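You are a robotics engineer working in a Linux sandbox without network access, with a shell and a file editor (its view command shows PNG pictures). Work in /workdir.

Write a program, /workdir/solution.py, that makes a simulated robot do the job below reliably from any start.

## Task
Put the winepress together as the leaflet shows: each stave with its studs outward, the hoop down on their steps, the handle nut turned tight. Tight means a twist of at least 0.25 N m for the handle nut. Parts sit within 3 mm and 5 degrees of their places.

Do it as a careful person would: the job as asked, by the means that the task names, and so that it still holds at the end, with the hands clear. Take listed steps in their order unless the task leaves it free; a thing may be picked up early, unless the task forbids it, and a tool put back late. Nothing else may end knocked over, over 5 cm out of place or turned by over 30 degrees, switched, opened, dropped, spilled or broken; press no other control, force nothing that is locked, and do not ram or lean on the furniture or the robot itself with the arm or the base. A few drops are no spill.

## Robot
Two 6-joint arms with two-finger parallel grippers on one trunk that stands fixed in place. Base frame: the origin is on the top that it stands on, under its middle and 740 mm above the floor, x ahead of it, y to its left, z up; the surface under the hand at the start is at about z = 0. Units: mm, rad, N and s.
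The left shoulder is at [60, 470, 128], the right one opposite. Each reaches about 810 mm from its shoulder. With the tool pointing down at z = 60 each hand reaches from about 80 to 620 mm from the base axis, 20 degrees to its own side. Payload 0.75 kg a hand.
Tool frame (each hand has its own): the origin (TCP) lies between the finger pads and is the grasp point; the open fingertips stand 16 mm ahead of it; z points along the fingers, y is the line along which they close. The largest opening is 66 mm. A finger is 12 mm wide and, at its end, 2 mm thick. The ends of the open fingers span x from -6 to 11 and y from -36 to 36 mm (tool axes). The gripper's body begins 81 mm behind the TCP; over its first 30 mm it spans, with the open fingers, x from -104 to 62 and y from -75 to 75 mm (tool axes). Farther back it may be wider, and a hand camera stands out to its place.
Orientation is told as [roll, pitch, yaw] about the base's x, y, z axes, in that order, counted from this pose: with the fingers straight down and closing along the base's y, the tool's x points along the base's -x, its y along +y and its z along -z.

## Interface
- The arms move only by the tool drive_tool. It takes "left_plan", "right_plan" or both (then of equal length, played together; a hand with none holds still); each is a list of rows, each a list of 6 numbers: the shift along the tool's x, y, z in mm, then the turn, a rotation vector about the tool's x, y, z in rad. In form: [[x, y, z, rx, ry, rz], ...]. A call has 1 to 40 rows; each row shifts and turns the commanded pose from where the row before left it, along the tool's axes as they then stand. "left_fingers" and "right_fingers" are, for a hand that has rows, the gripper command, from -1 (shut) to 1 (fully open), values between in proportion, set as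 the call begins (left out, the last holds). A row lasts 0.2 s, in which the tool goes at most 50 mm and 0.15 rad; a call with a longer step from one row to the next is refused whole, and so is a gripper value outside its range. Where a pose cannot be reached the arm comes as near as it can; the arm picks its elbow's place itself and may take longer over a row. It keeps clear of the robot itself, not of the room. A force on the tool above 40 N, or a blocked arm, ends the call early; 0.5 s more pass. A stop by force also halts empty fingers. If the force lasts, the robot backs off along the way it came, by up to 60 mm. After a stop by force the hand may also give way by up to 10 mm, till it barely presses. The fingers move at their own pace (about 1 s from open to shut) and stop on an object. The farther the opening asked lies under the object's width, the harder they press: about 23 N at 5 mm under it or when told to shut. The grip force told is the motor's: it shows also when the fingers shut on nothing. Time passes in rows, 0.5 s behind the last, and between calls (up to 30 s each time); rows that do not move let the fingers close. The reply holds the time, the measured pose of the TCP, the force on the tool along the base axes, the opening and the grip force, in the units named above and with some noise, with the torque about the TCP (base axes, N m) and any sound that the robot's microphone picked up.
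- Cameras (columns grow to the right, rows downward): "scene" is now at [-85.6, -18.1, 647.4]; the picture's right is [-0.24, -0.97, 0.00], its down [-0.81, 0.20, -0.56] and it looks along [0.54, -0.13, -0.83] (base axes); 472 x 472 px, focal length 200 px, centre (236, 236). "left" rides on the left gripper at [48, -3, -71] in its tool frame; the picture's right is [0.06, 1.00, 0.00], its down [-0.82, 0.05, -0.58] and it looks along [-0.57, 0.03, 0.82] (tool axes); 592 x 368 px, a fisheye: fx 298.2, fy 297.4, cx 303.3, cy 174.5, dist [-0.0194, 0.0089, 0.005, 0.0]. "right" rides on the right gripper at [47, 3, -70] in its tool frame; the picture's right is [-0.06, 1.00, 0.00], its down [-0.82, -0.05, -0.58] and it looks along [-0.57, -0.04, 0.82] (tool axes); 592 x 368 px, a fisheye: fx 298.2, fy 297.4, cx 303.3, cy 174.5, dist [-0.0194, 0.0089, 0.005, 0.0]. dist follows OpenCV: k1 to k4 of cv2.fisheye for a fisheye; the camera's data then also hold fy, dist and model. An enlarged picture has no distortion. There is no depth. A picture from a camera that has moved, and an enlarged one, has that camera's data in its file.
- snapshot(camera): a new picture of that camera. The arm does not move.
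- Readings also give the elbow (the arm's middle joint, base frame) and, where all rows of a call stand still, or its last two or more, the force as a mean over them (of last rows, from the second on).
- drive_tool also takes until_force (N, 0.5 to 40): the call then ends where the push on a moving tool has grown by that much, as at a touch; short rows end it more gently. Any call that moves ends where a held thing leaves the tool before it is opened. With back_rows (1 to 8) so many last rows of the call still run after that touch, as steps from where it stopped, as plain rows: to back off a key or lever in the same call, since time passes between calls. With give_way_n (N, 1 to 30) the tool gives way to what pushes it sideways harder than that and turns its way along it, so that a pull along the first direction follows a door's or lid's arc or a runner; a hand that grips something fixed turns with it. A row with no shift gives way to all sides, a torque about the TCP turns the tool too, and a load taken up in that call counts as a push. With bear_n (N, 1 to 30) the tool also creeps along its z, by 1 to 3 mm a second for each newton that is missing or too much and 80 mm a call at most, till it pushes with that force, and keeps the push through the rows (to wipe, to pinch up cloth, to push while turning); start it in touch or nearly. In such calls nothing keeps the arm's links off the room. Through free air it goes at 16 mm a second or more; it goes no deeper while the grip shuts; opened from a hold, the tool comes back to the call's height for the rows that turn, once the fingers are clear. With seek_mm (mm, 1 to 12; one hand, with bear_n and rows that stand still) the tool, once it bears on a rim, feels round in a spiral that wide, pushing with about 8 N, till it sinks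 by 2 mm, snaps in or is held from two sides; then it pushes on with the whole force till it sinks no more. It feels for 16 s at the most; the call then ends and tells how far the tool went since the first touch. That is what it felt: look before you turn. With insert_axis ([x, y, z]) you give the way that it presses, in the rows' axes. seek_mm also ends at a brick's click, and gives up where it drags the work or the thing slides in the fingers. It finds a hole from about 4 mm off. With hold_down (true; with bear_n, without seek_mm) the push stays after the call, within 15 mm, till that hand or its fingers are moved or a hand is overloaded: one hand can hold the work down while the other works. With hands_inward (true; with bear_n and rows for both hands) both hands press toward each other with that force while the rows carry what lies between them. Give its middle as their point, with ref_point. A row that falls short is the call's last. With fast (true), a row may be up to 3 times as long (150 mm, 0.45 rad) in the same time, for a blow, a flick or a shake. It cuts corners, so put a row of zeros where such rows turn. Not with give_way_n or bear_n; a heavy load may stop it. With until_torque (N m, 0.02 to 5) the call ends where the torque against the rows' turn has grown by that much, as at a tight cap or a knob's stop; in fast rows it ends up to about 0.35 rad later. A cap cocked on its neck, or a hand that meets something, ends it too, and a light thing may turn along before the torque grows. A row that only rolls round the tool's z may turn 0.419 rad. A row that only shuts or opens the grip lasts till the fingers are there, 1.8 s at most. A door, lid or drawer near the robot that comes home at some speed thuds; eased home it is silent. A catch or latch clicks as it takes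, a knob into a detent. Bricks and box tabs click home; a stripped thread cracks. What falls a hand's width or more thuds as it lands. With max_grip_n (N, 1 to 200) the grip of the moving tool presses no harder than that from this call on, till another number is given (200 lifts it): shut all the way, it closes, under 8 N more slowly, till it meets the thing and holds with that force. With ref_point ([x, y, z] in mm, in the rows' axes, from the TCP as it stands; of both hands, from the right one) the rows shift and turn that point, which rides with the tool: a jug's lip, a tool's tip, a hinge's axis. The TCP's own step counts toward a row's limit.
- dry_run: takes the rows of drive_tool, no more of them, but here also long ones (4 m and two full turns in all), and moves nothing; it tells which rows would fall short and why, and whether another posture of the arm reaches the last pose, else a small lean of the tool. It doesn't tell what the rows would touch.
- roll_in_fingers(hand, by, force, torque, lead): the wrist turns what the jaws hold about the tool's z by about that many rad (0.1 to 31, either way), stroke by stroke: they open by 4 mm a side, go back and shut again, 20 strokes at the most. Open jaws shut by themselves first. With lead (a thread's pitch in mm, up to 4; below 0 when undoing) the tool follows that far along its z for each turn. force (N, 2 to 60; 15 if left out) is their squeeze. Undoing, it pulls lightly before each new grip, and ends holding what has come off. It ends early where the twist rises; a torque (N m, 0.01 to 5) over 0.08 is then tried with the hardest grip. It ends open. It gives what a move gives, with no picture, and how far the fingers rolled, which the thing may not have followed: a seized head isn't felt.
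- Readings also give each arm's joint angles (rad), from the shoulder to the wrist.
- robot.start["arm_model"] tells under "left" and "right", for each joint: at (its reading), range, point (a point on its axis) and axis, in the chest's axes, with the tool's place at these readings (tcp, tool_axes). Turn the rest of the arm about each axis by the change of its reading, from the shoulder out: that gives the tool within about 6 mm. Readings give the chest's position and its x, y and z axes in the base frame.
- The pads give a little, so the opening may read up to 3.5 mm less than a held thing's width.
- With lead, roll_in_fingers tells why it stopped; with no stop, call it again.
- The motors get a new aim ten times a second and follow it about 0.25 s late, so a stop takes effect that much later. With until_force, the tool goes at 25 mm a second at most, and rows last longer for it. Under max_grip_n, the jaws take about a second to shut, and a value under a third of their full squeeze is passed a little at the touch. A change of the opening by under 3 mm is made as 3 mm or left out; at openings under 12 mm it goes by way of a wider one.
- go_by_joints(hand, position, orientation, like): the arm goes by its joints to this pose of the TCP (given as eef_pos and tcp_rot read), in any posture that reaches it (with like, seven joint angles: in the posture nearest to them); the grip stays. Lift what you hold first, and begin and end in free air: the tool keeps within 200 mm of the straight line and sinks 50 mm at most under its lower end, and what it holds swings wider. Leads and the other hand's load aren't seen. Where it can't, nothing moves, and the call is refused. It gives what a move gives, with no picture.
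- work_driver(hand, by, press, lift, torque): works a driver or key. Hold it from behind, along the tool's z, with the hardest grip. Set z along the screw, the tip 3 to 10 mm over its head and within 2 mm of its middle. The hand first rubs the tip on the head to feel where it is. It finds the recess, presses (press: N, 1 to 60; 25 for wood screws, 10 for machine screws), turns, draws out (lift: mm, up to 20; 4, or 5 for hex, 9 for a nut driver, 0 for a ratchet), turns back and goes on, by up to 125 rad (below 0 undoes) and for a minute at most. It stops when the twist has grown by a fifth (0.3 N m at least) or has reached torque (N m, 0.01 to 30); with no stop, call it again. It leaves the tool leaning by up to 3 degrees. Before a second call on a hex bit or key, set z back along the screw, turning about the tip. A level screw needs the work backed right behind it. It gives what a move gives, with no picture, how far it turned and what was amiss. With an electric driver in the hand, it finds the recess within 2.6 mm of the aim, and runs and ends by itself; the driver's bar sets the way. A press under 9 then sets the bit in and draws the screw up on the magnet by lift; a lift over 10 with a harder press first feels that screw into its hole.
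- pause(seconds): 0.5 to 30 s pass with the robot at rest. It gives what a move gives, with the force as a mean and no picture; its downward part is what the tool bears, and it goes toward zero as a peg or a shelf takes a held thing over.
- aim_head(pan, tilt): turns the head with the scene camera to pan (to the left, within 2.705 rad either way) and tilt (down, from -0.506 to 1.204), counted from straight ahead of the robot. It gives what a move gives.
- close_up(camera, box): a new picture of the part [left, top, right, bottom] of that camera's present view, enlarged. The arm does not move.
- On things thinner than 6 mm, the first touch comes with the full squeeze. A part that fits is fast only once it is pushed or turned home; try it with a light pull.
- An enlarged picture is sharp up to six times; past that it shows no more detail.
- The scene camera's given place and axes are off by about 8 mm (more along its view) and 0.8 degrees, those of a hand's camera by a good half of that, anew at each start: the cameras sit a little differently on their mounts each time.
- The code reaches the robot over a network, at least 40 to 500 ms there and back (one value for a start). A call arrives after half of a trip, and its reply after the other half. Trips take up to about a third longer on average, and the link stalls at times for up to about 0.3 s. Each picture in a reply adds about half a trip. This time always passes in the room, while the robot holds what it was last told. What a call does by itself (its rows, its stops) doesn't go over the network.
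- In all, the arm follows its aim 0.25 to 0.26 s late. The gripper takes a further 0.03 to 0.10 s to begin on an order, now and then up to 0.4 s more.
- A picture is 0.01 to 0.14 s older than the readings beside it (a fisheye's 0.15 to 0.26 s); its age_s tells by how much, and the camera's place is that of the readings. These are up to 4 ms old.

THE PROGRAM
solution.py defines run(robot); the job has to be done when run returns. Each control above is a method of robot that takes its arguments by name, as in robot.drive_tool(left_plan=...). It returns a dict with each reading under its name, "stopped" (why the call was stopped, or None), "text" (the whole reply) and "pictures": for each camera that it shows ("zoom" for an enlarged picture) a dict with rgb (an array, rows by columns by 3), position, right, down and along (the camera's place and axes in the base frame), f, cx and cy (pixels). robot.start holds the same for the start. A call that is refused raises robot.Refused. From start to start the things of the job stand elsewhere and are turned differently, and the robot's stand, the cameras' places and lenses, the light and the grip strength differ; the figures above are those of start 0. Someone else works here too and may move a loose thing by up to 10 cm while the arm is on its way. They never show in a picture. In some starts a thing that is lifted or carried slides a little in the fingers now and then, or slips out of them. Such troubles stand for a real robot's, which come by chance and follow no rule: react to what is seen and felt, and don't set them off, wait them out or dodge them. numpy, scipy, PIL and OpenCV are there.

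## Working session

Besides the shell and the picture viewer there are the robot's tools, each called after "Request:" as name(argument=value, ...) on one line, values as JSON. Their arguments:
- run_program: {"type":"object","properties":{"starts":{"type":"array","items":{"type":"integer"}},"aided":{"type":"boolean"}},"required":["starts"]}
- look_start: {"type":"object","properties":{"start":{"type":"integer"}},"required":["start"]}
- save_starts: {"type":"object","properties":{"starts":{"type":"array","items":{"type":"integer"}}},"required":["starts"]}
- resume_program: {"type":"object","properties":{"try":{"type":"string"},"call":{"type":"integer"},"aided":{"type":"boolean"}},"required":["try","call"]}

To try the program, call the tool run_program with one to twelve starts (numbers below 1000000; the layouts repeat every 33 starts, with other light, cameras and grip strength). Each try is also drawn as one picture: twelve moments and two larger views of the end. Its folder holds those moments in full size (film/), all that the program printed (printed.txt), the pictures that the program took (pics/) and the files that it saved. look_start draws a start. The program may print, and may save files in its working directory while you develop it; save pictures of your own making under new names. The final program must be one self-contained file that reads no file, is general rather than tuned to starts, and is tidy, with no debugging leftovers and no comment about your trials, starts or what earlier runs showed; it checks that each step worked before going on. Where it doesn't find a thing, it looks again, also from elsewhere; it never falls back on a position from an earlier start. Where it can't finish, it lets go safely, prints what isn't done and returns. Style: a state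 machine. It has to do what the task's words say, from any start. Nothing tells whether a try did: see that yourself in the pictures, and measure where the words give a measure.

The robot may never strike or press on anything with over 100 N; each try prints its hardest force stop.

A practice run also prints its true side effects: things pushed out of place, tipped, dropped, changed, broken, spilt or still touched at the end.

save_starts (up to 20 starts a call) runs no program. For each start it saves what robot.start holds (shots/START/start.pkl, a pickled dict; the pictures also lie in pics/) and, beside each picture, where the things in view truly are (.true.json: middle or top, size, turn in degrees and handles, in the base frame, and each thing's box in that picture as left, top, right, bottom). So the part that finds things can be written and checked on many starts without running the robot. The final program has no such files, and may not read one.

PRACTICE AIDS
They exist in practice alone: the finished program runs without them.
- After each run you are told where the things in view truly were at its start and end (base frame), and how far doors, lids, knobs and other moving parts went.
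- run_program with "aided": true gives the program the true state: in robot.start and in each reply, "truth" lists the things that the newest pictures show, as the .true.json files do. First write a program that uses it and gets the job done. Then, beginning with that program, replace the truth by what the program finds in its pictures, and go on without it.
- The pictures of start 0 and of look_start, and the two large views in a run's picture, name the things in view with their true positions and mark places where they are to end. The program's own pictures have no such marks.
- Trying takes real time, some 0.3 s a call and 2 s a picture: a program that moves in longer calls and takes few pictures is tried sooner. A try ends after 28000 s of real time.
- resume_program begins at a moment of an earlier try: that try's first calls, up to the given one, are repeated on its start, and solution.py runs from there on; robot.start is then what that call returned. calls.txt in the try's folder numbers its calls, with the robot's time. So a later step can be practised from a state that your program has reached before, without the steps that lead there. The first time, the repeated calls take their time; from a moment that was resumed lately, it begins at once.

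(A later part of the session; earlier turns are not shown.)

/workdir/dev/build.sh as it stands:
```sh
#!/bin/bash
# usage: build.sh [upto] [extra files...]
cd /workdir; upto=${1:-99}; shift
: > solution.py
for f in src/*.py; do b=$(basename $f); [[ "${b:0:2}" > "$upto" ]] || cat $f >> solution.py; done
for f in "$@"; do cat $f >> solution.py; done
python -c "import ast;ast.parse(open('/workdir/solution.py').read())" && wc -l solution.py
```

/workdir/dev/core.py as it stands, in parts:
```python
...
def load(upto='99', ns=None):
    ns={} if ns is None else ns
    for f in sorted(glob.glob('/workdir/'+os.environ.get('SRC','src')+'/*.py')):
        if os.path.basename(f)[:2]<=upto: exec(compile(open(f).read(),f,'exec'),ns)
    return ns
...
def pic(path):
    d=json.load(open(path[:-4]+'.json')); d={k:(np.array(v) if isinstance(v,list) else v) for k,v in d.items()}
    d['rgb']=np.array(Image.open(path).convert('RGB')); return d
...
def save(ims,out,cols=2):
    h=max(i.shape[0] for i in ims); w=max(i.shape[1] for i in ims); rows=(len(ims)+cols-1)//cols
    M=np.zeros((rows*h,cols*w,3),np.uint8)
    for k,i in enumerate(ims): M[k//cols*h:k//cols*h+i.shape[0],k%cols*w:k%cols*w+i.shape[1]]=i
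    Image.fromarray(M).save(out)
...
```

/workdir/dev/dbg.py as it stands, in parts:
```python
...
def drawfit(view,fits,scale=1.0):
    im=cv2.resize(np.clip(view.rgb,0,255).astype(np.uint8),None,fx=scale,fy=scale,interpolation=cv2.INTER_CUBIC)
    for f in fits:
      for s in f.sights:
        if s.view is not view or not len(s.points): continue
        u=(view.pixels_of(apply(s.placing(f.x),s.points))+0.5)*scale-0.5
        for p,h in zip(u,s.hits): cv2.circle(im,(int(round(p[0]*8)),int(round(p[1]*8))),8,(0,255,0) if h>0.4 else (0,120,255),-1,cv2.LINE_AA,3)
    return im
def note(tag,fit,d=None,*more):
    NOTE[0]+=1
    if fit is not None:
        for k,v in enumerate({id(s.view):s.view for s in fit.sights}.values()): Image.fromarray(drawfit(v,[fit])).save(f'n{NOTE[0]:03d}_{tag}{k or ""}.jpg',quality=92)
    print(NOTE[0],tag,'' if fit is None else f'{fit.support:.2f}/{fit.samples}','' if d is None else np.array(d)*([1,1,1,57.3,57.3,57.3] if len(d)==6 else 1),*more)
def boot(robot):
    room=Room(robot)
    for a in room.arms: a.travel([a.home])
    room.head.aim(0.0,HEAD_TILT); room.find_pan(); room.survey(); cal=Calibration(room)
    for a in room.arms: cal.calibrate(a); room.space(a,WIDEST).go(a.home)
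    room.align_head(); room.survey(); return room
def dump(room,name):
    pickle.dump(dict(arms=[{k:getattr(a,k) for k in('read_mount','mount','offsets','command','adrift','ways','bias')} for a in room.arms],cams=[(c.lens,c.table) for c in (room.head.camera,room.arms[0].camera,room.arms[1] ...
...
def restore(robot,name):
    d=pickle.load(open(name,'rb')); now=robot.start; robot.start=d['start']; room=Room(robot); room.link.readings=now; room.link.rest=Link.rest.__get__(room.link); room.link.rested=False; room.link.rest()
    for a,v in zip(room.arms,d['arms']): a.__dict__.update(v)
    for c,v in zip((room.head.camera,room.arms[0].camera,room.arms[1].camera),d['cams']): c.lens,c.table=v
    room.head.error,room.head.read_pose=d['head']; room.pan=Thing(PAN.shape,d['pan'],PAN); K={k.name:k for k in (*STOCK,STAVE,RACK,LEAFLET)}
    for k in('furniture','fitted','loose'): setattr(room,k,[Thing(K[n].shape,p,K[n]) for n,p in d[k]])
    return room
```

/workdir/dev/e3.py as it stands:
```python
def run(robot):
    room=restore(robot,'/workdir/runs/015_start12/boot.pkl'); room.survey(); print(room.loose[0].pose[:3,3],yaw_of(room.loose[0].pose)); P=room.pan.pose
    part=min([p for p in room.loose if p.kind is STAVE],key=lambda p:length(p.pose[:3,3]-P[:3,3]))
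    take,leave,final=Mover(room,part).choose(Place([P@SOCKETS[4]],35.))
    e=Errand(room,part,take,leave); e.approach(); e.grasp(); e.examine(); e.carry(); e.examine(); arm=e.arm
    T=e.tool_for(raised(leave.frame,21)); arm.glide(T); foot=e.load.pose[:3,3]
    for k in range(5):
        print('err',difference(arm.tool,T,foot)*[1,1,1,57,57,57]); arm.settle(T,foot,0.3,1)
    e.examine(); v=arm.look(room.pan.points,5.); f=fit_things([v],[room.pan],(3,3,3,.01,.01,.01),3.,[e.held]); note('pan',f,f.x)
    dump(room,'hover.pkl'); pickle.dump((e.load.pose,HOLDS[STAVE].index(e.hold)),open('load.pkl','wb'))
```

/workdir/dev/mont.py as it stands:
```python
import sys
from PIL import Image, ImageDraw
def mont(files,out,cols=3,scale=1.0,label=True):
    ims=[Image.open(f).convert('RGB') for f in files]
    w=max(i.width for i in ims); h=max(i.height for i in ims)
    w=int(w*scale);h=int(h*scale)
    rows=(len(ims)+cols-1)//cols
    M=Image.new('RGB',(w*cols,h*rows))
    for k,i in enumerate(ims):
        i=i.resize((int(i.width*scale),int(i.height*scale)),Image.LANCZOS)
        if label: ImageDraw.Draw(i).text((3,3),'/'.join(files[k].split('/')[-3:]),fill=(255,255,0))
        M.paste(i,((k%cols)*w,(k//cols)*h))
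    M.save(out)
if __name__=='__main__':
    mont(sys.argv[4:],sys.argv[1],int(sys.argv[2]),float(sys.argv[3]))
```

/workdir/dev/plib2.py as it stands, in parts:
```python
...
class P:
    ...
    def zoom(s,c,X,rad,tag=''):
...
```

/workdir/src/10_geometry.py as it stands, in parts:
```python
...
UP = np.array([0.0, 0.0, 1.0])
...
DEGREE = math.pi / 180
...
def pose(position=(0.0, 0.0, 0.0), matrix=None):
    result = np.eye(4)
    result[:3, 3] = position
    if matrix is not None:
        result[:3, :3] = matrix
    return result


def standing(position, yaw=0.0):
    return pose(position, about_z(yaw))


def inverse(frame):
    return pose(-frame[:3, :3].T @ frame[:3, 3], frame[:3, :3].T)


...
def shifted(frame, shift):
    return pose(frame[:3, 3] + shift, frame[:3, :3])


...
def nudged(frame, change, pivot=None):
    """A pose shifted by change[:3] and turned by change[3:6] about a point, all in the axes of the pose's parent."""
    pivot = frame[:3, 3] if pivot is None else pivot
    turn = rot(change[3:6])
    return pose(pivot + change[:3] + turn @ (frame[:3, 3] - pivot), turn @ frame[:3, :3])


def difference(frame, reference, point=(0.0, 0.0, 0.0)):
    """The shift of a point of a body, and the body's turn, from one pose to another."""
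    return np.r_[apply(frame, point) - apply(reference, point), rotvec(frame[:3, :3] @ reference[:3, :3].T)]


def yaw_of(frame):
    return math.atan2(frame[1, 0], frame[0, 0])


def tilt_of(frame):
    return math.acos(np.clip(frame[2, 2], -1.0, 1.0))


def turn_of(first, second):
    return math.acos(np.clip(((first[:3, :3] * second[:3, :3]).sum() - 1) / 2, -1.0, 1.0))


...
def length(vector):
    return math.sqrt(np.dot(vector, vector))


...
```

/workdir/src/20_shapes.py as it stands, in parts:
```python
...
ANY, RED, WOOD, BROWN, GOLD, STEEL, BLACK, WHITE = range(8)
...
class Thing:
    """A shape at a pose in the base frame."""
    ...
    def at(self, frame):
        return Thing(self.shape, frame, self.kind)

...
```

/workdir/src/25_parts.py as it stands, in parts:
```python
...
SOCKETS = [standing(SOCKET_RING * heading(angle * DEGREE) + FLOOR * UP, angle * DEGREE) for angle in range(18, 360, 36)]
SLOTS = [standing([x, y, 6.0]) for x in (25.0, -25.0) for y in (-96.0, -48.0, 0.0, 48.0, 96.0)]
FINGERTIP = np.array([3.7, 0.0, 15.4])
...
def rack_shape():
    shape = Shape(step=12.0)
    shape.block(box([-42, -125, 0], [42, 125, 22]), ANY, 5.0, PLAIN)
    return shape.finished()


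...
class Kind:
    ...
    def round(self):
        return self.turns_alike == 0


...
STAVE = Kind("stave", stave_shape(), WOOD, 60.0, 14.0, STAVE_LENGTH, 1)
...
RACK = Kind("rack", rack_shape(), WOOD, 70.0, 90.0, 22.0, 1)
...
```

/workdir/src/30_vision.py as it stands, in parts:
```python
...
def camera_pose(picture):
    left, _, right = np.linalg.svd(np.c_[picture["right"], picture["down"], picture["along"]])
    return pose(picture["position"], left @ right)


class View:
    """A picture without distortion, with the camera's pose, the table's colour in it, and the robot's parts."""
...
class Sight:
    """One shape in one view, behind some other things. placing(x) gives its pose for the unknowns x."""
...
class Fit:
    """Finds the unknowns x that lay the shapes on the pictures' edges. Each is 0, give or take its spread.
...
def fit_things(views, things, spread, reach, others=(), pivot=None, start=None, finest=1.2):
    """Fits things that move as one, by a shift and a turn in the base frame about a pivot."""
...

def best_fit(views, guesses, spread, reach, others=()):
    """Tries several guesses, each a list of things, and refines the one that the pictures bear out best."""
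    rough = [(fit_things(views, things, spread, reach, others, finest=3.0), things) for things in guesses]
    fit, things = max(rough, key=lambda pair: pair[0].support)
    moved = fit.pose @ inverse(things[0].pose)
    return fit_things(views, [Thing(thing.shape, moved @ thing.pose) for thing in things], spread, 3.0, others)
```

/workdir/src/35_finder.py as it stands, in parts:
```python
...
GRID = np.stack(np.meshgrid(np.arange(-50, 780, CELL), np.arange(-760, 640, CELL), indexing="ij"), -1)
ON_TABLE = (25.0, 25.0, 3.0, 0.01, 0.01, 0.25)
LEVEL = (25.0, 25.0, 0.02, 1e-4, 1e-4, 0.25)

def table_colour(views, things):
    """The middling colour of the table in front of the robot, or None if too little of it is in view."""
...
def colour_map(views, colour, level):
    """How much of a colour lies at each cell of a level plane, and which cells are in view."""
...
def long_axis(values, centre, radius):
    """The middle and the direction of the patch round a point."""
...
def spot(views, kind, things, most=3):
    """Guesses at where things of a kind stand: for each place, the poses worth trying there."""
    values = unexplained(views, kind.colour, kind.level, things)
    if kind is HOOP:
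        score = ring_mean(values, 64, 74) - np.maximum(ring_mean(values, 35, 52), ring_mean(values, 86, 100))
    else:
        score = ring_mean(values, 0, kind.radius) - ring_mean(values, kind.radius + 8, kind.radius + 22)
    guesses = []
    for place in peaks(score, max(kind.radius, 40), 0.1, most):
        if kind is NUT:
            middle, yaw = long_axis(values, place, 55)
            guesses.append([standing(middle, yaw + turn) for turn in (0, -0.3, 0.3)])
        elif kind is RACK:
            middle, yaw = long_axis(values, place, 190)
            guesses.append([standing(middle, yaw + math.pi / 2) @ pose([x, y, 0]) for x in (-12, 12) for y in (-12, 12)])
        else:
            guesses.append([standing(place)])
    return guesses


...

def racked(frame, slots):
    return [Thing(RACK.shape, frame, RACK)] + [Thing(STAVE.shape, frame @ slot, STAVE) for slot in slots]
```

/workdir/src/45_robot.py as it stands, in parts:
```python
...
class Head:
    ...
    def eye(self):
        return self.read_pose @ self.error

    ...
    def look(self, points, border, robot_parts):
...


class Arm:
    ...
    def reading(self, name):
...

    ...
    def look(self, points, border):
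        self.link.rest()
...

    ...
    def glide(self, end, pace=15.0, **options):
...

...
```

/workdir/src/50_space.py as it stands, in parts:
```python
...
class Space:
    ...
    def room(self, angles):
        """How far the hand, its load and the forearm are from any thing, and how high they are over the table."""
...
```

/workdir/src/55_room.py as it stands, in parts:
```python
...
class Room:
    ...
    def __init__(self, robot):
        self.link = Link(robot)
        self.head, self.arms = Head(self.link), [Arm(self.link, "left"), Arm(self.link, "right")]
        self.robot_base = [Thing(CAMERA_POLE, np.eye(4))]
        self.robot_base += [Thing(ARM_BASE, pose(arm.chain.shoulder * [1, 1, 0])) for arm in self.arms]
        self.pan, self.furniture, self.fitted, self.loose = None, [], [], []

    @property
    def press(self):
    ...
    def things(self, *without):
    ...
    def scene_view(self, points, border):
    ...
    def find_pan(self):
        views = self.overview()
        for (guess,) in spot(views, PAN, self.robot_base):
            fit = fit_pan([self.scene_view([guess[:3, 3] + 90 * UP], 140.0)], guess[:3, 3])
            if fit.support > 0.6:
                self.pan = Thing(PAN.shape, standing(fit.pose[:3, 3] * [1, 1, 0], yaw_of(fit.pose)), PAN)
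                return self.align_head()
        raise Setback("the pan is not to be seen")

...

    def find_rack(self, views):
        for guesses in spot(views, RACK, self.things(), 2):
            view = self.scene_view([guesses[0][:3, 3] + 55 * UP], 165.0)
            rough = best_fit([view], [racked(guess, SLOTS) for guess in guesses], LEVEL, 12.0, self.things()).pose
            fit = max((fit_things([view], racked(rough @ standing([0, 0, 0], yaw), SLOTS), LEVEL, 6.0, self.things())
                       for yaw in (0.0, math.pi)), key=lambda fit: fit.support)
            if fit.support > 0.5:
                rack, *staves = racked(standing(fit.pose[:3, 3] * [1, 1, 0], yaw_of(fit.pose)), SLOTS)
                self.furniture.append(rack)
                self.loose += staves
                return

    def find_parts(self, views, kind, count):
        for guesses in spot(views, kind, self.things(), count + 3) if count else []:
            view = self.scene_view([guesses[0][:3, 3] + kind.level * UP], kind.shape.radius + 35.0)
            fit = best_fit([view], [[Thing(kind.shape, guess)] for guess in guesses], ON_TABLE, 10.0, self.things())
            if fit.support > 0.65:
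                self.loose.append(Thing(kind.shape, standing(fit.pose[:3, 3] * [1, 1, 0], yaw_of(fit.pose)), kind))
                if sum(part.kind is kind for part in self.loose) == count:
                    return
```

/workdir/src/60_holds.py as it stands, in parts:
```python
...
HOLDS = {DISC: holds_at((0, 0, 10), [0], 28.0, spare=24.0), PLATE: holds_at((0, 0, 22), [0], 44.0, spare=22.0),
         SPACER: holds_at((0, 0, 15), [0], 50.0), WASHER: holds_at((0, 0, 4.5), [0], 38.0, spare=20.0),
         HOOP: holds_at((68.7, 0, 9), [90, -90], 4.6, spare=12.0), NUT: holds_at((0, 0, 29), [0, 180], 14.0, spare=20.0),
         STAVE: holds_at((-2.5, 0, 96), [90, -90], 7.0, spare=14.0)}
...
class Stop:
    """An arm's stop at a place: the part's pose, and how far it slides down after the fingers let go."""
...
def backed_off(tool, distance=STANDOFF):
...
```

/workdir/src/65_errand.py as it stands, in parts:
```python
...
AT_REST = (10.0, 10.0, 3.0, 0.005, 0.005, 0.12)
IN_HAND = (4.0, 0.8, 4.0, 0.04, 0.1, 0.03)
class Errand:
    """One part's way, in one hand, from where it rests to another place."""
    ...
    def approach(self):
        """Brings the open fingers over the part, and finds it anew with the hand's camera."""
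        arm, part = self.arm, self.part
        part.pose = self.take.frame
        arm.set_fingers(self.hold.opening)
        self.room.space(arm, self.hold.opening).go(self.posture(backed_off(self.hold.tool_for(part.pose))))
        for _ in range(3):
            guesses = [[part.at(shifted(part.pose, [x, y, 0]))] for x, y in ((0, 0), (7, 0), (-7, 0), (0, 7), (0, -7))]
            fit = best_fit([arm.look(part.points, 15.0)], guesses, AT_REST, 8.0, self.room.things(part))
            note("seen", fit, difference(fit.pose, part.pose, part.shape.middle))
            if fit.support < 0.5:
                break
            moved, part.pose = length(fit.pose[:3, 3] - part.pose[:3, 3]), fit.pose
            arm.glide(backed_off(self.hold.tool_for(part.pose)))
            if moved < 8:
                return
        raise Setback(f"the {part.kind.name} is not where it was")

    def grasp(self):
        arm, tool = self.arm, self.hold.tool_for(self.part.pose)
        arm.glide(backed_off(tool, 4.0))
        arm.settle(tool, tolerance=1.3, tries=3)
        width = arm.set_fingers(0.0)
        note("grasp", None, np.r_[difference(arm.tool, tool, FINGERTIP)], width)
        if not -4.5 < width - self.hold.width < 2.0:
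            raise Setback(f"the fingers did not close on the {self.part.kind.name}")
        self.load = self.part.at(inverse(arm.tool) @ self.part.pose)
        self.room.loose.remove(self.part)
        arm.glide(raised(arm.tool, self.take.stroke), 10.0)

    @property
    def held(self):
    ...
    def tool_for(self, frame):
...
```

View /workdir/tmp/m.png

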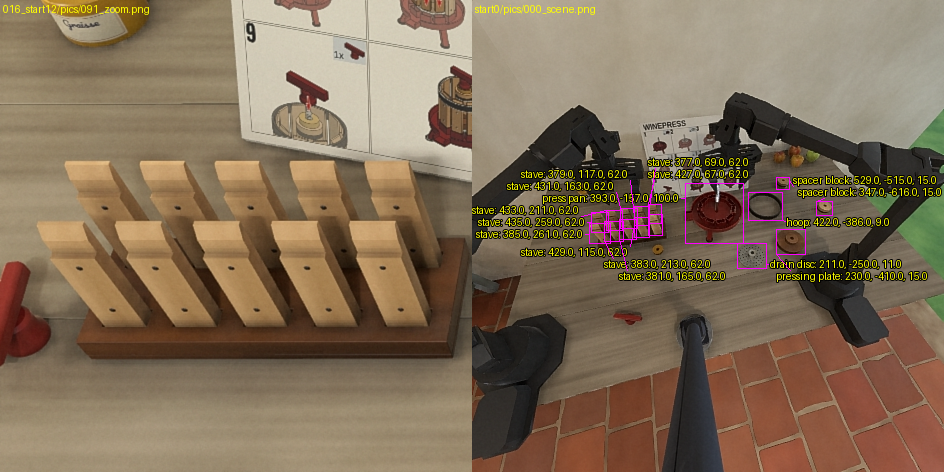

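```bash
cd /workdir; cat > dev/t_r2.py <<'EOF'
exec(open('/workdir/dev/mock.py').read()); exec(open('/workdir/dev/dbg.py').read())
d=pickle.load(open('runs/015_start12/boot.pkl','rb')); err=d['head'][0]; tb=d['cams'][0][1]; print(difference(err,np.eye(4))*[1,1,1,57,57,57])
F=sorted(glob.glob('runs/016_start12/pics/*zoom.png')); P=[pic(f) for f in F]; V=[View(p,camera_pose(p)@err,tb) for p in P]
g=spot(V[:2],RACK,[],2); c=g[0][0]@pose([12,12,0]); print(c[:3,3],yaw_of(c)); v=V[3]; ims=[]
sp=(25.,25.,12.,.012,.012,.25)
for yaw in (0,np.pi):
  t=time.time(); fs=[fit_things([v],racked(c@pose([x,y,0])@standing([0,0,0],yaw),SLOTS),sp,10.,finest=3.) for x in (-24,-12,0,12,24) for y in (-10,10)]
  print(time.time()-t,[(round(f.support,2),f.pose[:3,3].round()) for f in fs])
  f=max(fs,key=lambda f:f.support); f=fit_things([v],racked(f.pose,SLOTS),sp,3.); print(f.support,f.pose[:3,3],yaw_of(f.pose),np.degrees(tilt_of(f.pose))); ims.append(drawfit(v,[f],1.25))
save(ims,'tmp/m.png',2)
EOF
python dev/t_r2.py
```

```text
[ -5.    5.  -14.2  -0.5   0.6   0.7]
[384.6 329.2   0. ] 3.0506955144964554
1.0655748844146729 [(0.16, array([390., 326.,  16.])), (0.13, array([427., 327., -23.])), (0.48, array([376., 322.,  16.])), (0.14, array([406., 331., -17.])), (0.17, array([406., 350., -23.])), (0.68, array([376., 321.,   1.])), (0.12, array([382., 345., -11.])), (0.42, array([377., 322.,  -6.])), (0.12, array([369., 346.,  -3.])), (0.22, array([384., 329., -26.]))]
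0.703594982624054 [375.6 320.9   0.7] 3.128468650931384 0.028034680591914652
0.974846601486206 [(0.18, array([391., 326.,  14.])), (0.19, array([411., 319.,  -6.])), (0.41, array([377., 323.,  17.])), (0.13, array([404., 330., -15.])), (0.18, array([407., 350., -27.])), (0.3, array([373., 321.,   8.])), (0.13, array([382., 346., -14.])), (0.52, array([378., 323.,  -7.])), (0.14, array([366., 344.,   1.])), (0.21, array([374., 326., -11.]))]
0.5583630800247192 [376.4 321.3  -3.8] -0.013774217157193843 1.2186404903808066
```

```bash
cd /workdir; cat > dev/t_r3.py <<'EOF'
exec(open('/workdir/dev/mock.py').read()); exec(open('/workdir/dev/dbg.py').read())
cases=[]
d=pickle.load(open('runs/015_start12/boot.pkl','rb')); err=d['head'][0]; tb=d['cams'][0][1]
F=sorted(glob.glob('runs/016_start12/pics/*zoom.png')); P=[pic(f) for f in F]; V=[View(p,camera_pose(p)@err,tb) for p in P]
cases.append((12,V[:2],V[3]))
for s in (0,4,8,10,16,19,25,29):
    st,log=pickle.load(open(f'runs/010_start{s}/log.pkl','rb'))
    V=[View(e['pic'],camera_pose(e['pic'])) for e in log if e.get('tag')=='half']; tb=table_colour(V,[])
    for v in V: v.table=tb
    cases.append((s,V,[View(e['pic'],camera_pose(e['pic']),tb) for e in log if e.get('tag')=='rack'][0]))
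for s,V,v in cases:
  c=spot(V,RACK,[],2)[0][0]@pose([12,12,0])
  if c[0,0]>0: c=c@standing([0,0,0],np.pi)
  for sp,reach in (((25.,25.,3.,1e-4,1e-4,.25),8.),((25.,25.,3.,1e-4,1e-4,.25),14.)):
    t=time.time(); G=[(x,y) for x in range(-24,25,8) for y in (-16,-8,0,8,16)]
    fs=[fit_things([v],racked(c@pose([x,y,0]),SLOTS),sp,reach,finest=3.) for x,y in G]
    b=max(fs,key=lambda f:f.support); ok=[g for g,f in zip(G,fs) if length((f.pose-b.pose)[:3,3])<3]
    fin=[fit_things([v],racked(b.pose@standing([x,0,0],k*np.pi),SLOTS),(10,10,10,.012,.012,.05),3.).support for k,x in ((0,0),(1,0),(1,5),(1,-5))]
    print(s,reach,round(time.time()-t,1),round(b.support,2),difference(b.pose,c)[[0,1,2,5]]*[-1,-1,1,57],len(ok),np.mean(ok,0),np.round(fin,2))
EOF
python dev/t_r3.py
```

```text
12 8.0 5.4 0.69 [9.1 8.5 0.9 4.4] 1 [8. 8.] [0.7 0.6 0.5 0.6]
12 14.0 6.9 0.68 [9.  8.4 0.8 4.4] 7 [3.4 5.7] [0.7 0.6 0.5 0.6]
0 8.0 4.8 0.27 [14.5  9.7 -4.8  6.1] 1 [16. 16.] [0.4 0.5 0.6 0.6]
0 14.0 7.3 0.64 [ 6.4  6.6 -2.5  9.1] 4 [4. 6.] [0.7 0.6 0.6 0.6]
4 8.0 5.1 0.17 [-4.3  9.8 -1.2  1.3] 1 [-8.  8.] [0.2 0.2 0.1 0.2]
4 14.0 8.6 0.18 [11.3 11.2 -5.1  7.2] 1 [ 8. 16.] [0.2 0.2 0.2 0.2]
8 8.0 5.3 0.6 [ 3.5  5.4 -4.6  4.3] 3 [5.3 2.7] [0.7 0.6 0.6 0.6]
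8 14.0 5.9 0.61 [ 3.4  5.3 -4.7  4.3] 12 [6.  4.7] [0.7 0.6 0.6 0.6]
10 8.0 3.5 0.19 [20.5 10.1  0.5  2.9] 1 [16. 16.] [0.2 0.2 0.2 0.2]
10 14.0 5.2 0.61 [17.  11.5  9.3  8.7] 1 [0. 0.] [0.7 0.6 0.6 0.3]
16 8.0 3.5 0.7 [ -3.8   0.9 -13.    3.1] 4 [4. 4.] [0.7 0.6 0.6 0.6]
16 14.0 5.1 0.7 [ -4.    0.8 -13.1   3.1] 8 [2. 5.] [0.7 0.6 0.6 0.6]
19 8.0 3.3 0.54 [ 9.8  9.9 -0.2  4.4] 2 [ 8. 12.] [0.6 0.6 0.6 0.6]
19 14.0 5.0 0.62 [9.5 9.9 2.7 4.5] 5 [-3.2  6.4] [0.7 0.6 0.6 0.6]
25 8.0 3.2 0.69 [ 9.6 29.3  8.1 -3.8] 2 [12. 16.] [0.7 0.6 0.6 0.6]
25 14.0 4.8 0.69 [ 9.6 29.3  8.1 -3.8] 7 [10.3 12.6] [0.7 0.6 0.6 0.6]
29 8.0 3.5 0.2 [17.3 12.6 -2.8  4.2] 1 [16. 16.] [0.2 0.2 0.2 0.2]
29 14.0 5.3 0.68 [ 1.9  4.6 -8.4 10.1] 2 [0. 4.] [0.7 0.6 0.6 0.6]
```

```bash
cd /workdir; cat > dev/t_r4.py <<'EOF'
exec(open('/workdir/dev/t_r3.py').read().split("for s,V,v in cases")[0])
ims=[]
for s,V,v in cases:
  c0=spot(V,RACK,[],2)[0][0]@pose([12,12,0])
  val=np.min([colour_map([v],WOOD,l)[0] for l in (35,60,85,110)],0)
  m,y=long_axis(val,c0[:3,3],170); c=standing(m,y+np.pi/2)
  if c[0,0]>0: c=c@standing([0,0,0],np.pi)
  i,j=np.unravel_index(np.linalg.norm(GRID-m[:2],axis=2).argmin(),val.shape); ims.append(cv2.resize((val[i-25:i+25,j-45:j+45,None]*[255,255,255]).astype(np.uint8)[::-1,::-1],None,fx=3,fy=3,interpolation=0))
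  sp,reach=(25.,25.,5.,1e-4,1e-4,.25),14.
  t=time.time(); G=[(x,y,a) for x in (-10,0,10) for y in (-10,0,10) for a in (-4,0,4)]
  fs=[fit_things([v],racked(c@standing([x,y,0],a*DEGREE),SLOTS),sp,reach,finest=3.) for x,y,a in G]
  b=max(fs,key=lambda f:f.support); ok=[g for g,f in zip(G,fs) if length((f.pose-b.pose)[:3,3])<3]
  print(s,round(time.time()-t,1),round(b.support,2),difference(b.pose,c)[[0,1,2,5]]*[-1,-1,1,57],len(ok),np.mean(ok,0))
save(ims,'tmp/m.png',3)
EOF
python dev/t_r4.py
```

```text
12 3.6 0.69 [-2.4  4.7  0.8  2.8] 13 [-6.9  0.   0.9]
0 3.5 0.65 [-6.3 -3.1 -2.5 -0.4] 10 [-7.  -1.   0.4]
4 3.6 0.63 [-9.4 -1.1 -8.5  1.8] 10 [-8.  -2.   1.2]
8 3.5 0.6 [ -6.1 -12.4  -4.8  -1.5] 12 [-5. -5.  0.]
10 3.8 0.66 [6.7 5.4 9.  1.4] 8 [-8.8 -3.8  1. ]
16 3.8 0.7 [-12.2 -13.  -13.5  -0.1] 7 [-8.6 -5.7  0.6]
19 3.9 0.65 [-1.6  2.4  2.6  0.5] 9 [-10.   0.   0.]
25 3.6 0.66 [  9.1 -15.8   8.1   1. ] 5 [ -6.  -10.    0.8]
29 4.2 0.7 [-10.9  -1.7  -8.7   2.7] 13 [-6.9 -0.8  0.9]
```

View /workdir/tmp/m.png

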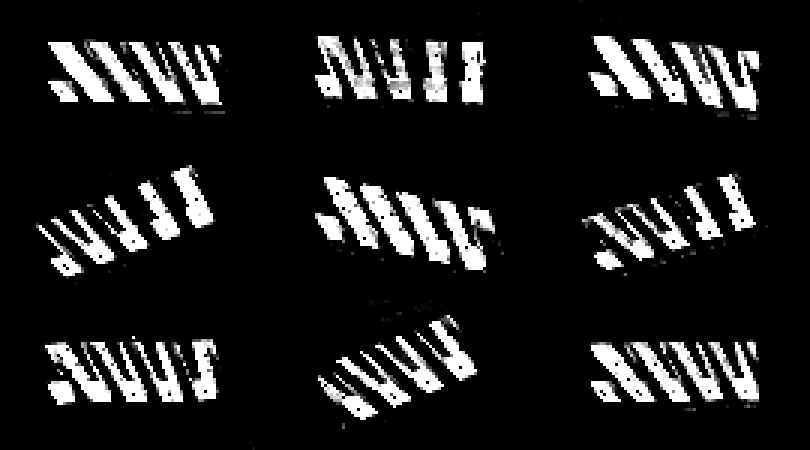

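```bash
cd /workdir; python - <<'EOF'
import re
def sub(path,old,new):
    s=open(path).read(); assert s.count(old)==1,(path,old,s.count(old)); open(path,'w').write(s.replace(old,new))
sub('src/35_finder.py','''        elif kind is RACK:
            middle, yaw = long_axis(values, place, 190)
            guesses.append([standing(middle, yaw + math.pi / 2) @ pose([x, y, 0]) for x in (-12, 12) for y in (-12, 12)])
''','')
sub('src/35_finder.py','''LEVEL = (25.0, 25.0, 0.02, 1e-4, 1e-4, 0.25)''','''LEVEL = (25.0, 25.0, 5.0, 1e-4, 1e-4, 0.25)''')
sub('src/35_finder.py','''def racked(frame, slots):
    return [Thing(RACK.shape, frame, RACK)] + [Thing(STAVE.shape, frame @ slot, STAVE) for slot in slots]
''','''def rack_guesses(view, place):
    """Staves stand upright, so the rack is where wood shows at every height."""
    footprint = np.min([colour_map([view], WOOD, level)[0] for level in (35, 60, 85, 110)], 0)
    middle, yaw = long_axis(footprint, place, 170)
    return [standing(middle, yaw + math.pi / 2) @ standing([x, y, 0], turn)
            for x in (-10, 0, 10) for y in (-10, 0, 10) for turn in (-0.07, 0, 0.07)]


def moved(things, frame):
    """Copies of things that move as one, with the first of them at a pose."""
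    return [thing.at(frame @ inverse(things[0].pose) @ thing.pose) for thing in things]


def turned_round(things):
    return [thing.at(thing.pose @ standing([0, 0, 0], math.pi * (thing.kind is STAVE))) for thing in things]


def fit_facing(views, things, spread, others):
    """Fits things with their staves facing either way, and gives the better fit with the things as it has them."""
    tries = [(best_fit(views, [moved(group, group[0].pose @ pose([x, 0, 0])) for x in (-4, 0, 4)], spread, 4.0, others),
              group) for group in (things, turned_round(things))]
    note("facing", None, [fit.support * 100 for fit, _ in tries])
    fit, group = max(tries, key=lambda pair: pair[0].support)
    return fit, moved(group, fit.pose)
''')
sub('src/30_vision.py','''    moved = fit.pose @ inverse(things[0].pose)
    return fit_things(views, [Thing(thing.shape, moved @ thing.pose) for thing in things], spread, 3.0, others)''','''    return fit_things(views, moved(things, fit.pose), spread, 3.0, others)''')
s=open('src/35_finder.py').read(); i=s.index('def moved('); j=s.index('def turned_round'); blk=s[i:j]; open('src/35_finder.py','w').write(s[:i]+s[j:])
sub('src/30_vision.py','def best_fit(',blk+'def best_fit(')
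s=open('src/55_room.py').read(); i=s.index('    def find_rack('); j=s.index('    def find_parts(')
s=s[:i]+'''    def find_rack(self, views):
        full = [Thing(RACK.shape, np.eye(4), RACK)] + [Thing(STAVE.shape, slot, STAVE) for slot in SLOTS]
        for (guess,) in spot(views, RACK, self.things(), 2):
            view = self.scene_view([guess[:3, 3] + 55 * UP], 175.0)
            rough = best_fit([view], [moved(full, frame) for frame in rack_guesses(view, guess[:3, 3])], LEVEL, 14.0,
                             self.things())
            fit, group = fit_facing([view], moved(full, rough.pose), LEVEL, self.things())
            note("rack", fit, fit.pose[:3, 3])
            if fit.support > 0.45:
                self.rack, *self.racked = moved(group, levelled(fit.pose))
                self.furniture.append(self.rack)
                self.loose += self.racked
                return

'''+s[j:]
s=s.replace("standing(fit.pose[:3, 3] * [1, 1, 0], yaw_of(fit.pose))","levelled(fit.pose)")
open('src/55_room.py','w').write(s)
sub('src/10_geometry.py','def tilt_of(','''def levelled(frame):
    return standing(frame[:3, 3] * [1, 1, 0], yaw_of(frame))


def tilt_of(''')
sub('src/65_errand.py','''        for _ in range(3):
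            guesses = [[part.at(shifted(part.pose, [x, y, 0]))] for x, y in ((0, 0), (7, 0), (-7, 0), (0, 7), (0, -7))]
            fit = best_fit([arm.look(part.points, 15.0)], guesses, AT_REST, 8.0, self.room.things(part))
            note("seen", fit, difference(fit.pose, part.pose, part.shape.middle))
            if fit.support < 0.5:
                break
            moved, part.pose = length(fit.pose[:3, 3] - part.pose[:3, 3]), fit.pose
            arm.glide(backed_off(self.hold.tool_for(part.pose)))
            if moved < 8:
                return
''','''        group = [part] + [other for other in [self.room.rack] + self.room.racked if part in self.room.racked and other is not part]
        others = self.room.things(*group)
        for _ in range(3):
            view, before = arm.look(part.points, 40.0), part.pose
            guesses = [moved(group, shifted(part.pose, [x, y, 0])) for x in (-9, 0, 9) for y in (-9, 0, 9)]
            fit = best_fit([view], guesses, AT_REST, 10.0, others)
            found = moved(group, fit.pose)
            if part.kind is STAVE:
                fit, found = fit_facing([view], found, AT_REST, others)
            note("seen", fit, difference(fit.pose, part.pose, part.shape.middle))
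            if fit.support < 0.5:
                break
            for thing, place in zip(group, found):
                thing.pose = place.pose
            if turn_of(part.pose, before) > 1:
                break
            fit = fit_things([view], [part], (2.0, 2.0, 2.0, 0.02, 0.02, 0.04), 3.0, self.room.things(part))
            note("own", fit, difference(fit.pose, part.pose, part.shape.middle))
            part.pose = fit.pose
            arm.glide(backed_off(self.hold.tool_for(part.pose)))
            if length(part.pose[:3, 3] - before[:3, 3]) < 8:
                return
''')
sub('src/65_errand.py','''        self.room.loose.remove(self.part)
''','''        self.room.loose.remove(self.part)
        self.room.racked = [stave for stave in self.room.racked if stave is not self.part]
''')
sub('src/55_room.py','''        self.pan, self.furniture, self.fitted, self.loose = None, [], [], []
''','''        self.pan, self.furniture, self.fitted, self.loose = None, [], [], []
        self.rack, self.racked = None, []
''')
sub('dev/dbg.py','''    return room
''' if False else '''d[k]])
    return room''','''d[k]])
    room.rack=([t for t in room.furniture if t.kind is RACK]+[None])[0]; room.racked=[t for t in room.loose if t.kind is STAVE and abs(t.pose[2,3]-6)<4]
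    return room''')
EOF
dev/build.sh 65 dev/dbg.py dev/e3.py
```

```text
1682 solution.py
```

Request:
resume_program(try="015_start12", call=68)

```text
start 12: the program ran to its end; ended at 170 s after 40 calls; force stops 0; side effects: fp stave10 is still touched; picture: runs/017_start12/film.png
truly, at the start (base frame, mm): press pan middle [215.0, 59.0, 100.0], turned 105.0 degrees; stave middle [395.0, 421.0, 62.0], turned -90.0 degrees; stave middle [395.0, 373.0, 62.0], turned -90.0 degrees; stave middle [395.0, 325.0, 62.0], turned -90.0 degrees; stave middle [395.0, 277.0, 62.0], turned -90.0 degrees; stave middle [395.0, 229.0, 62.0], turned -90.0 degrees; stave middle [345.0, 421.0, 62.0], turned -90.0 degrees; stave middle [345.0, 373.0, 62.0], turned -90.0 degrees; stave middle [345.0, 325.0, 62.0], turned -90.0 degrees; stave middle [345.0, 277.0, 62.0], turned -90.0 degrees; stave middle [345.0, 229.0, 62.0], turned -90.0 degrees; hoop middle [462.0, -181.0, 9.0], turned -77.0 degrees; drain disc middle [213.0, -164.0, 11.0], turned 4.0 degrees; pressing plate middle [143.0, -323.0, 15.0], turned -54.0 degrees; spacer block middle [326.0, -340.0, 15.0], turned -151.0 degrees; spacer block middle [441.0, -380.0, 15.0], turned -78.0 degrees
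truly, at the end (base frame, mm): press pan middle [215.0, 59.0, 100.0], turned 105.0 degrees; stave middle [395.0, 421.0, 62.0], turned -90.0 degrees; stave middle [395.0, 373.0, 62.0], turned -90.0 degrees; stave middle [395.0, 325.0, 62.0], turned -90.0 degrees; stave middle [395.0, 277.0, 62.0], turned -90.0 degrees; stave middle [395.0, 229.0, 62.0], turned -90.0 degrees; stave middle [345.0, 421.0, 62.0], turned -90.0 degrees; stave middle [345.0, 373.0, 62.0], turned -90.0 degrees; stave middle [345.0, 325.0, 62.0], turned -90.0 degrees; stave middle [345.0, 277.0, 62.0], turned -90.0 degrees; stave middle [145.0, 62.0, 142.0], turned -93.0 degrees; hoop middle [462.0, -181.0, 9.0], turned -77.0 degrees; drain disc middle [213.0, -164.0, 11.0], turned 4.0 degrees; pressing plate middle [143.0, -323.0, 15.0], turned -54.0 degrees; spacer block middle [326.0, -340.0, 15.0], turned -151.0 degrees; spacer block middle [441.0, -380.0, 15.0], turned -78.0 degrees
1 facing  [71.2 53.9]
2 rack 0.71/1730 [375.3 320.7   1. ]
[351.7 417.    6. ] 3.1278077880892763
3 facing  [75.4 47.5]
4 seen 0.75/363 [ 0.2  0.1  0.2  0.1  0.3 -0. ]
5 own 0.83/128 [ 0.   0.3  0.6  0.1 -0.1 -0. ]
6 grasp  [-1.6 -2.1 -1.1 -0.1  0.3  0.2] 6.1
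7 held 0.91/128 [ 2.2  0.  -1.7 -1.1 -0.4 -0.2] [0.5 0.1 1.  0.1 0.4 0.5]
8 scene 0.87/151 [-1.5 -0.8  4.  -0.6  1.9  0. ]
9 held 0.85/141 [ 1.8  0.1 -1.4 -0.9 -0.5 -0.1] [0.5 0.1 1.  0.1 0.4 0.5]
10 scene 0.91/49 [-0.3  0.   0.9  0.   0.1  0.2]
err [ 1.1 -2.2  1.4 -0.2 -0.1 -0.2]
err [ 1.2 -1.5  0.  -0.  -0.1 -0.1]
err [-0.9  0.1 -0.1 -0.   0.2 -0.2]
err [-0.2 -0.8 -0.1 -0.2  0.   0.2]
err [ 0.6  0.8  0.   0.1 -0.1  0. ]
11 held 0.86/136 [ 2.  -0.  -1.3 -0.8 -0.4 -0.2] [0.5 0.1 1.  0.1 0.4 0.6]
12 scene 0.88/41 [-0.2 -0.1  0.6 -0.1  0.2  0.2]
13 pan 0.96/449 [0.3 0.  0.  0.2 0.2 0. ]
```

```bash
cd /workdir/runs/017_start12; python ../../dev/mont.py ../../tmp/m.png 2 1.0 n004* n007* n011* n013*; tail -5 calls.txt
```

```text
104 167.5 s drive_tool
105 168.8 s pause
106 169.1 s close_up
107 169.5 s close_up
108 169.9 s close_up
```

View /workdir/tmp/m.png

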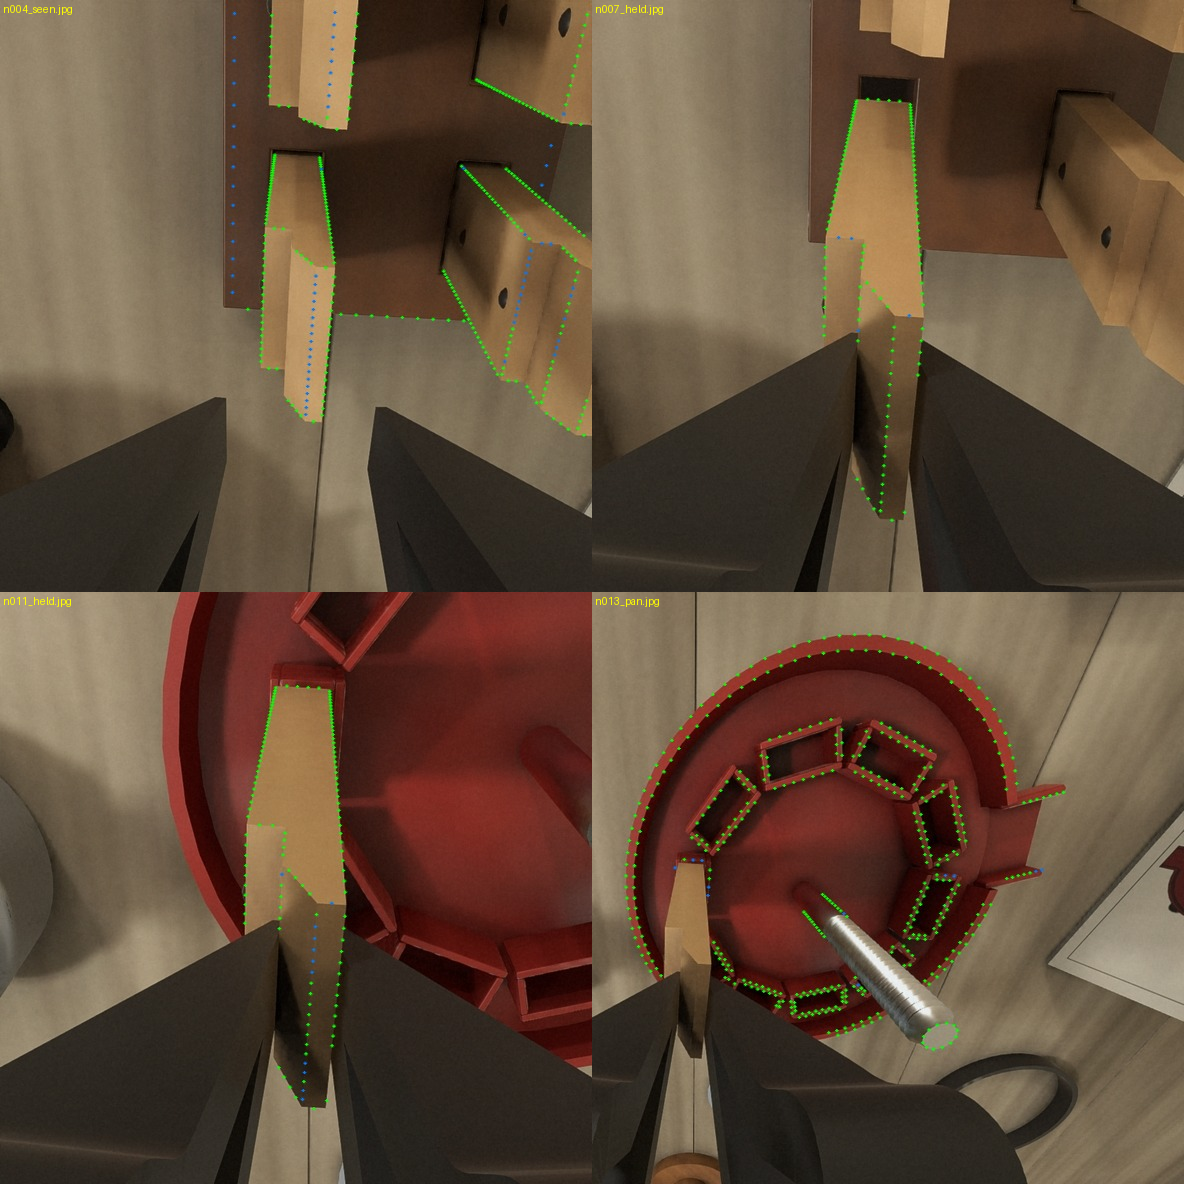

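```bash
cd /workdir; sed -i 's/box(\[-42, -125, 0\], \[42, 125, 22\])/box([-44, -125, 0], [44, 125, 22])/' src/25_parts.py
cat > dev/hov.py <<'EOF'
def hover(robot):
    room=restore(robot,'/workdir/runs/017_start12/hover.pkl'); L,h=pickle.load(open('/workdir/runs/017_start12/load.pkl','rb'))
    arm=room.arms[0]; S=room.pan.pose@SOCKETS[4]; st=Stop(arm,HOLDS[STAVE][h],S,35,0,0); e=Errand(room,Thing(STAVE.shape,S,STAVE),st,st); e.load=Thing(STAVE.shape,L,STAVE)
    return room,e,arm,S
def rel(e,S): return difference(inverse(S)@e.held.pose,np.eye(4))*[1,1,1,57.3,57.3,57.3]
def reexamine(e):
    arm,tool,guess=e.arm,e.arm.tool,e.load.pose; v=arm.look(e.held.points,12.0); tool=arm.tool
    fit=Fit([Sight(v,e.part.shape,lambda x: tool@nudged(guess,x,FINGERTIP),e.room.things()+v.robot_parts)],IN_HAND,6.0); e.load.pose=inverse(tool)@fit.pose
    note('held',fit,difference(e.load.pose,guess))
EOF
cat > dev/e4.py <<'EOF'
def run(robot):
    room,e,arm,S=hover(robot); rng=np.random.default_rng(1); print(S[:3,0])
    for k in range(16):
        o=rng.uniform(-.7,.7,2); arm.glide(e.tool_for(S@pose([*o,26])),6.); arm.glide(e.tool_for(S@pose([*o,18.5])),3.); a=rel(e,S); f0=arm.reading('contact_force')
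        s=arm.glide(e.tool_for(S@pose([*o,9])),2.,touching=True); b=rel(e,S)
        print(o,a[:3],b,arm.reading('contact_force')-f0,s)
        arm.glide(e.tool_for(S@pose([*o,24])),5.,touching=True)
        if k%4==3: reexamine(e)
EOF
dev/build.sh 65 dev/dbg.py dev/hov.py dev/e4.py
```

```text
1689 solution.py
```

Request:
resume_program(try="017_start12", call=108)

```text
start 12: the program ran to its end; ended at 305 s after 73 calls; force stops 0; side effects: fp stave10 is still touched; picture: runs/018_start12/film.png
truly, at the start (base frame, mm): press pan middle [215.0, 59.0, 100.0], turned 105.0 degrees; stave middle [395.0, 421.0, 62.0], turned -90.0 degrees; stave middle [395.0, 373.0, 62.0], turned -90.0 degrees; stave middle [395.0, 325.0, 62.0], turned -90.0 degrees; stave middle [395.0, 277.0, 62.0], turned -90.0 degrees; stave middle [395.0, 229.0, 62.0], turned -90.0 degrees; stave middle [345.0, 421.0, 62.0], turned -90.0 degrees; stave middle [345.0, 373.0, 62.0], turned -90.0 degrees; stave middle [345.0, 325.0, 62.0], turned -90.0 degrees; stave middle [345.0, 277.0, 62.0], turned -90.0 degrees; stave middle [345.0, 229.0, 62.0], turned -90.0 degrees; hoop middle [462.0, -181.0, 9.0], turned -77.0 degrees; drain disc middle [213.0, -164.0, 11.0], turned 4.0 degrees; pressing plate middle [143.0, -323.0, 15.0], turned -54.0 degrees; spacer block middle [326.0, -340.0, 15.0], turned -151.0 degrees; spacer block middle [441.0, -380.0, 15.0], turned -78.0 degrees
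truly, at the end (base frame, mm): press pan middle [215.0, 59.0, 100.0], turned 105.0 degrees; stave middle [395.0, 421.0, 62.0], turned -90.0 degrees; stave middle [395.0, 373.0, 62.0], turned -90.0 degrees; stave middle [395.0, 325.0, 62.0], turned -90.0 degrees; stave middle [395.0, 277.0, 62.0], turned -90.0 degrees; stave middle [395.0, 229.0, 62.0], turned -90.0 degrees; stave middle [345.0, 421.0, 62.0], turned -90.0 degrees; stave middle [345.0, 373.0, 62.0], turned -90.0 degrees; stave middle [345.0, 325.0, 62.0], turned -90.0 degrees; stave middle [345.0, 277.0, 62.0], turned -90.0 degrees; stave middle [145.0, 62.0, 141.0], turned -93.0 degrees; hoop middle [462.0, -181.0, 9.0], turned -77.0 degrees; drain disc middle [213.0, -164.0, 11.0], turned 4.0 degrees; pressing plate middle [143.0, -323.0, 15.0], turned -54.0 degrees; spacer block middle [326.0, -340.0, 15.0], turned -151.0 degrees; spacer block middle [441.0, -380.0, 15.0], turned -78.0 degrees
[-1.   0.1  0. ]
[0.  0.6] [ 0.9  1.6 17.3] [-0.8  0.5 11.3 -0.  -0.  -0.1] [-1.1  5.6 -1.2] None
[-0.5  0.6] [-1.4  1.6 20.6] [-0.8  0.1  6.4 -0.1 -0.  -0. ] [ 0.3 -2.4 -0.8] None
[-0.3 -0.1] [-1.4  1.3 18.9] [-0.7 -0.7  8.7  0.  -0.  -0. ] [  3.9 -15.9  -2.4] None
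[ 0.5 -0.1] [ 0.7  0.8 19.6] [-0.2  3.8 16.8  1.   0.1 -0. ] [ 1.3 -0.2  7.7] None
1 held 0.87/130 [-0.9 -0.7 -0.2  0.5 -0.6  0. ]
[ 0.1 -0.7] [ 0.3 -0.2 19.3] [-0.2  1.  12.7  0.4 -0.   0.1] [-1.1  3.9 -1. ] None
[0.4 0.1] [-0.9  0.2 20.8] [ 1.   0.7  9.5  0.1 -0.1 -0.2] [ 1.7 -1.1  1.1] None
[-0.2  0.4] [ 0.1  1.  20.8] [ 0.1  0.2 10.   0.1 -0.  -0.1] [ 0.1  0.4 -2.2] None
[-0.3 -0.1] [-1.3  0.2 20.3] [ 0.1  0.2  9.3 -0.1 -0.2  0. ] [ 1.2 -3.6  1. ] None
2 held 0.84/129 [-0.   0.4  0.1 -0.2  0.   0. ]
[-0.5 -0.1] [-0.6  0.8 18.3] [-1.2 -0.  11.1 -0.1  0.1  0.1] [-3.3 15.7  2.2] None
[-0.4 -0.3] [-1.2 -0.2 19. ] [-0.7 -0.4  8.3 -0.1  0.  -0.4] [-3.7 17.3  1.1] None
[ 0.4 -0.3] [-0.1  1.4 21.4] [ 1.  -1.3  7.4 -0.   0.1  0.1] [-3.7 11.6 -0.2] None
[-0.   0.7] [-0.3  1.5 18.9] [-2.4  3.6 16.6  1.   0.3  0.2] [ 0.2  5.7 14.7] None
3 held 0.88/128 [-1.5 -0.6 -0.2  0.4 -0.9 -0. ]
[0.6 0.3] [ 1.   1.6 18.2] [ 0.6  2.4 16.9  1.   0.3  0.1] [ 2.4 -8.9  3.5] None
[ 0.1 -0.3] [-0.3  0.8 18.6] [ 0.   0.3 10.1  0.2  0.1  0. ] [-1.1 -1.6  0.3] None
[-0.5  0.7] [-1.6  1.5 18.1] [-1.5  3.8 16.9  0.9  0.3 -0.2] [ 1.7 -3.1 11.6] None
[ 0.  -0.5] [ 0.2  0.5 22.2] [-0.2 -0.2  8.1 -0.1 -0.  -0.1] [-2.7 12.2  1.6] None
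4 held 0.88/128 [-2.   0.6 -0.1 -0.3 -1.1 -0. ]
```

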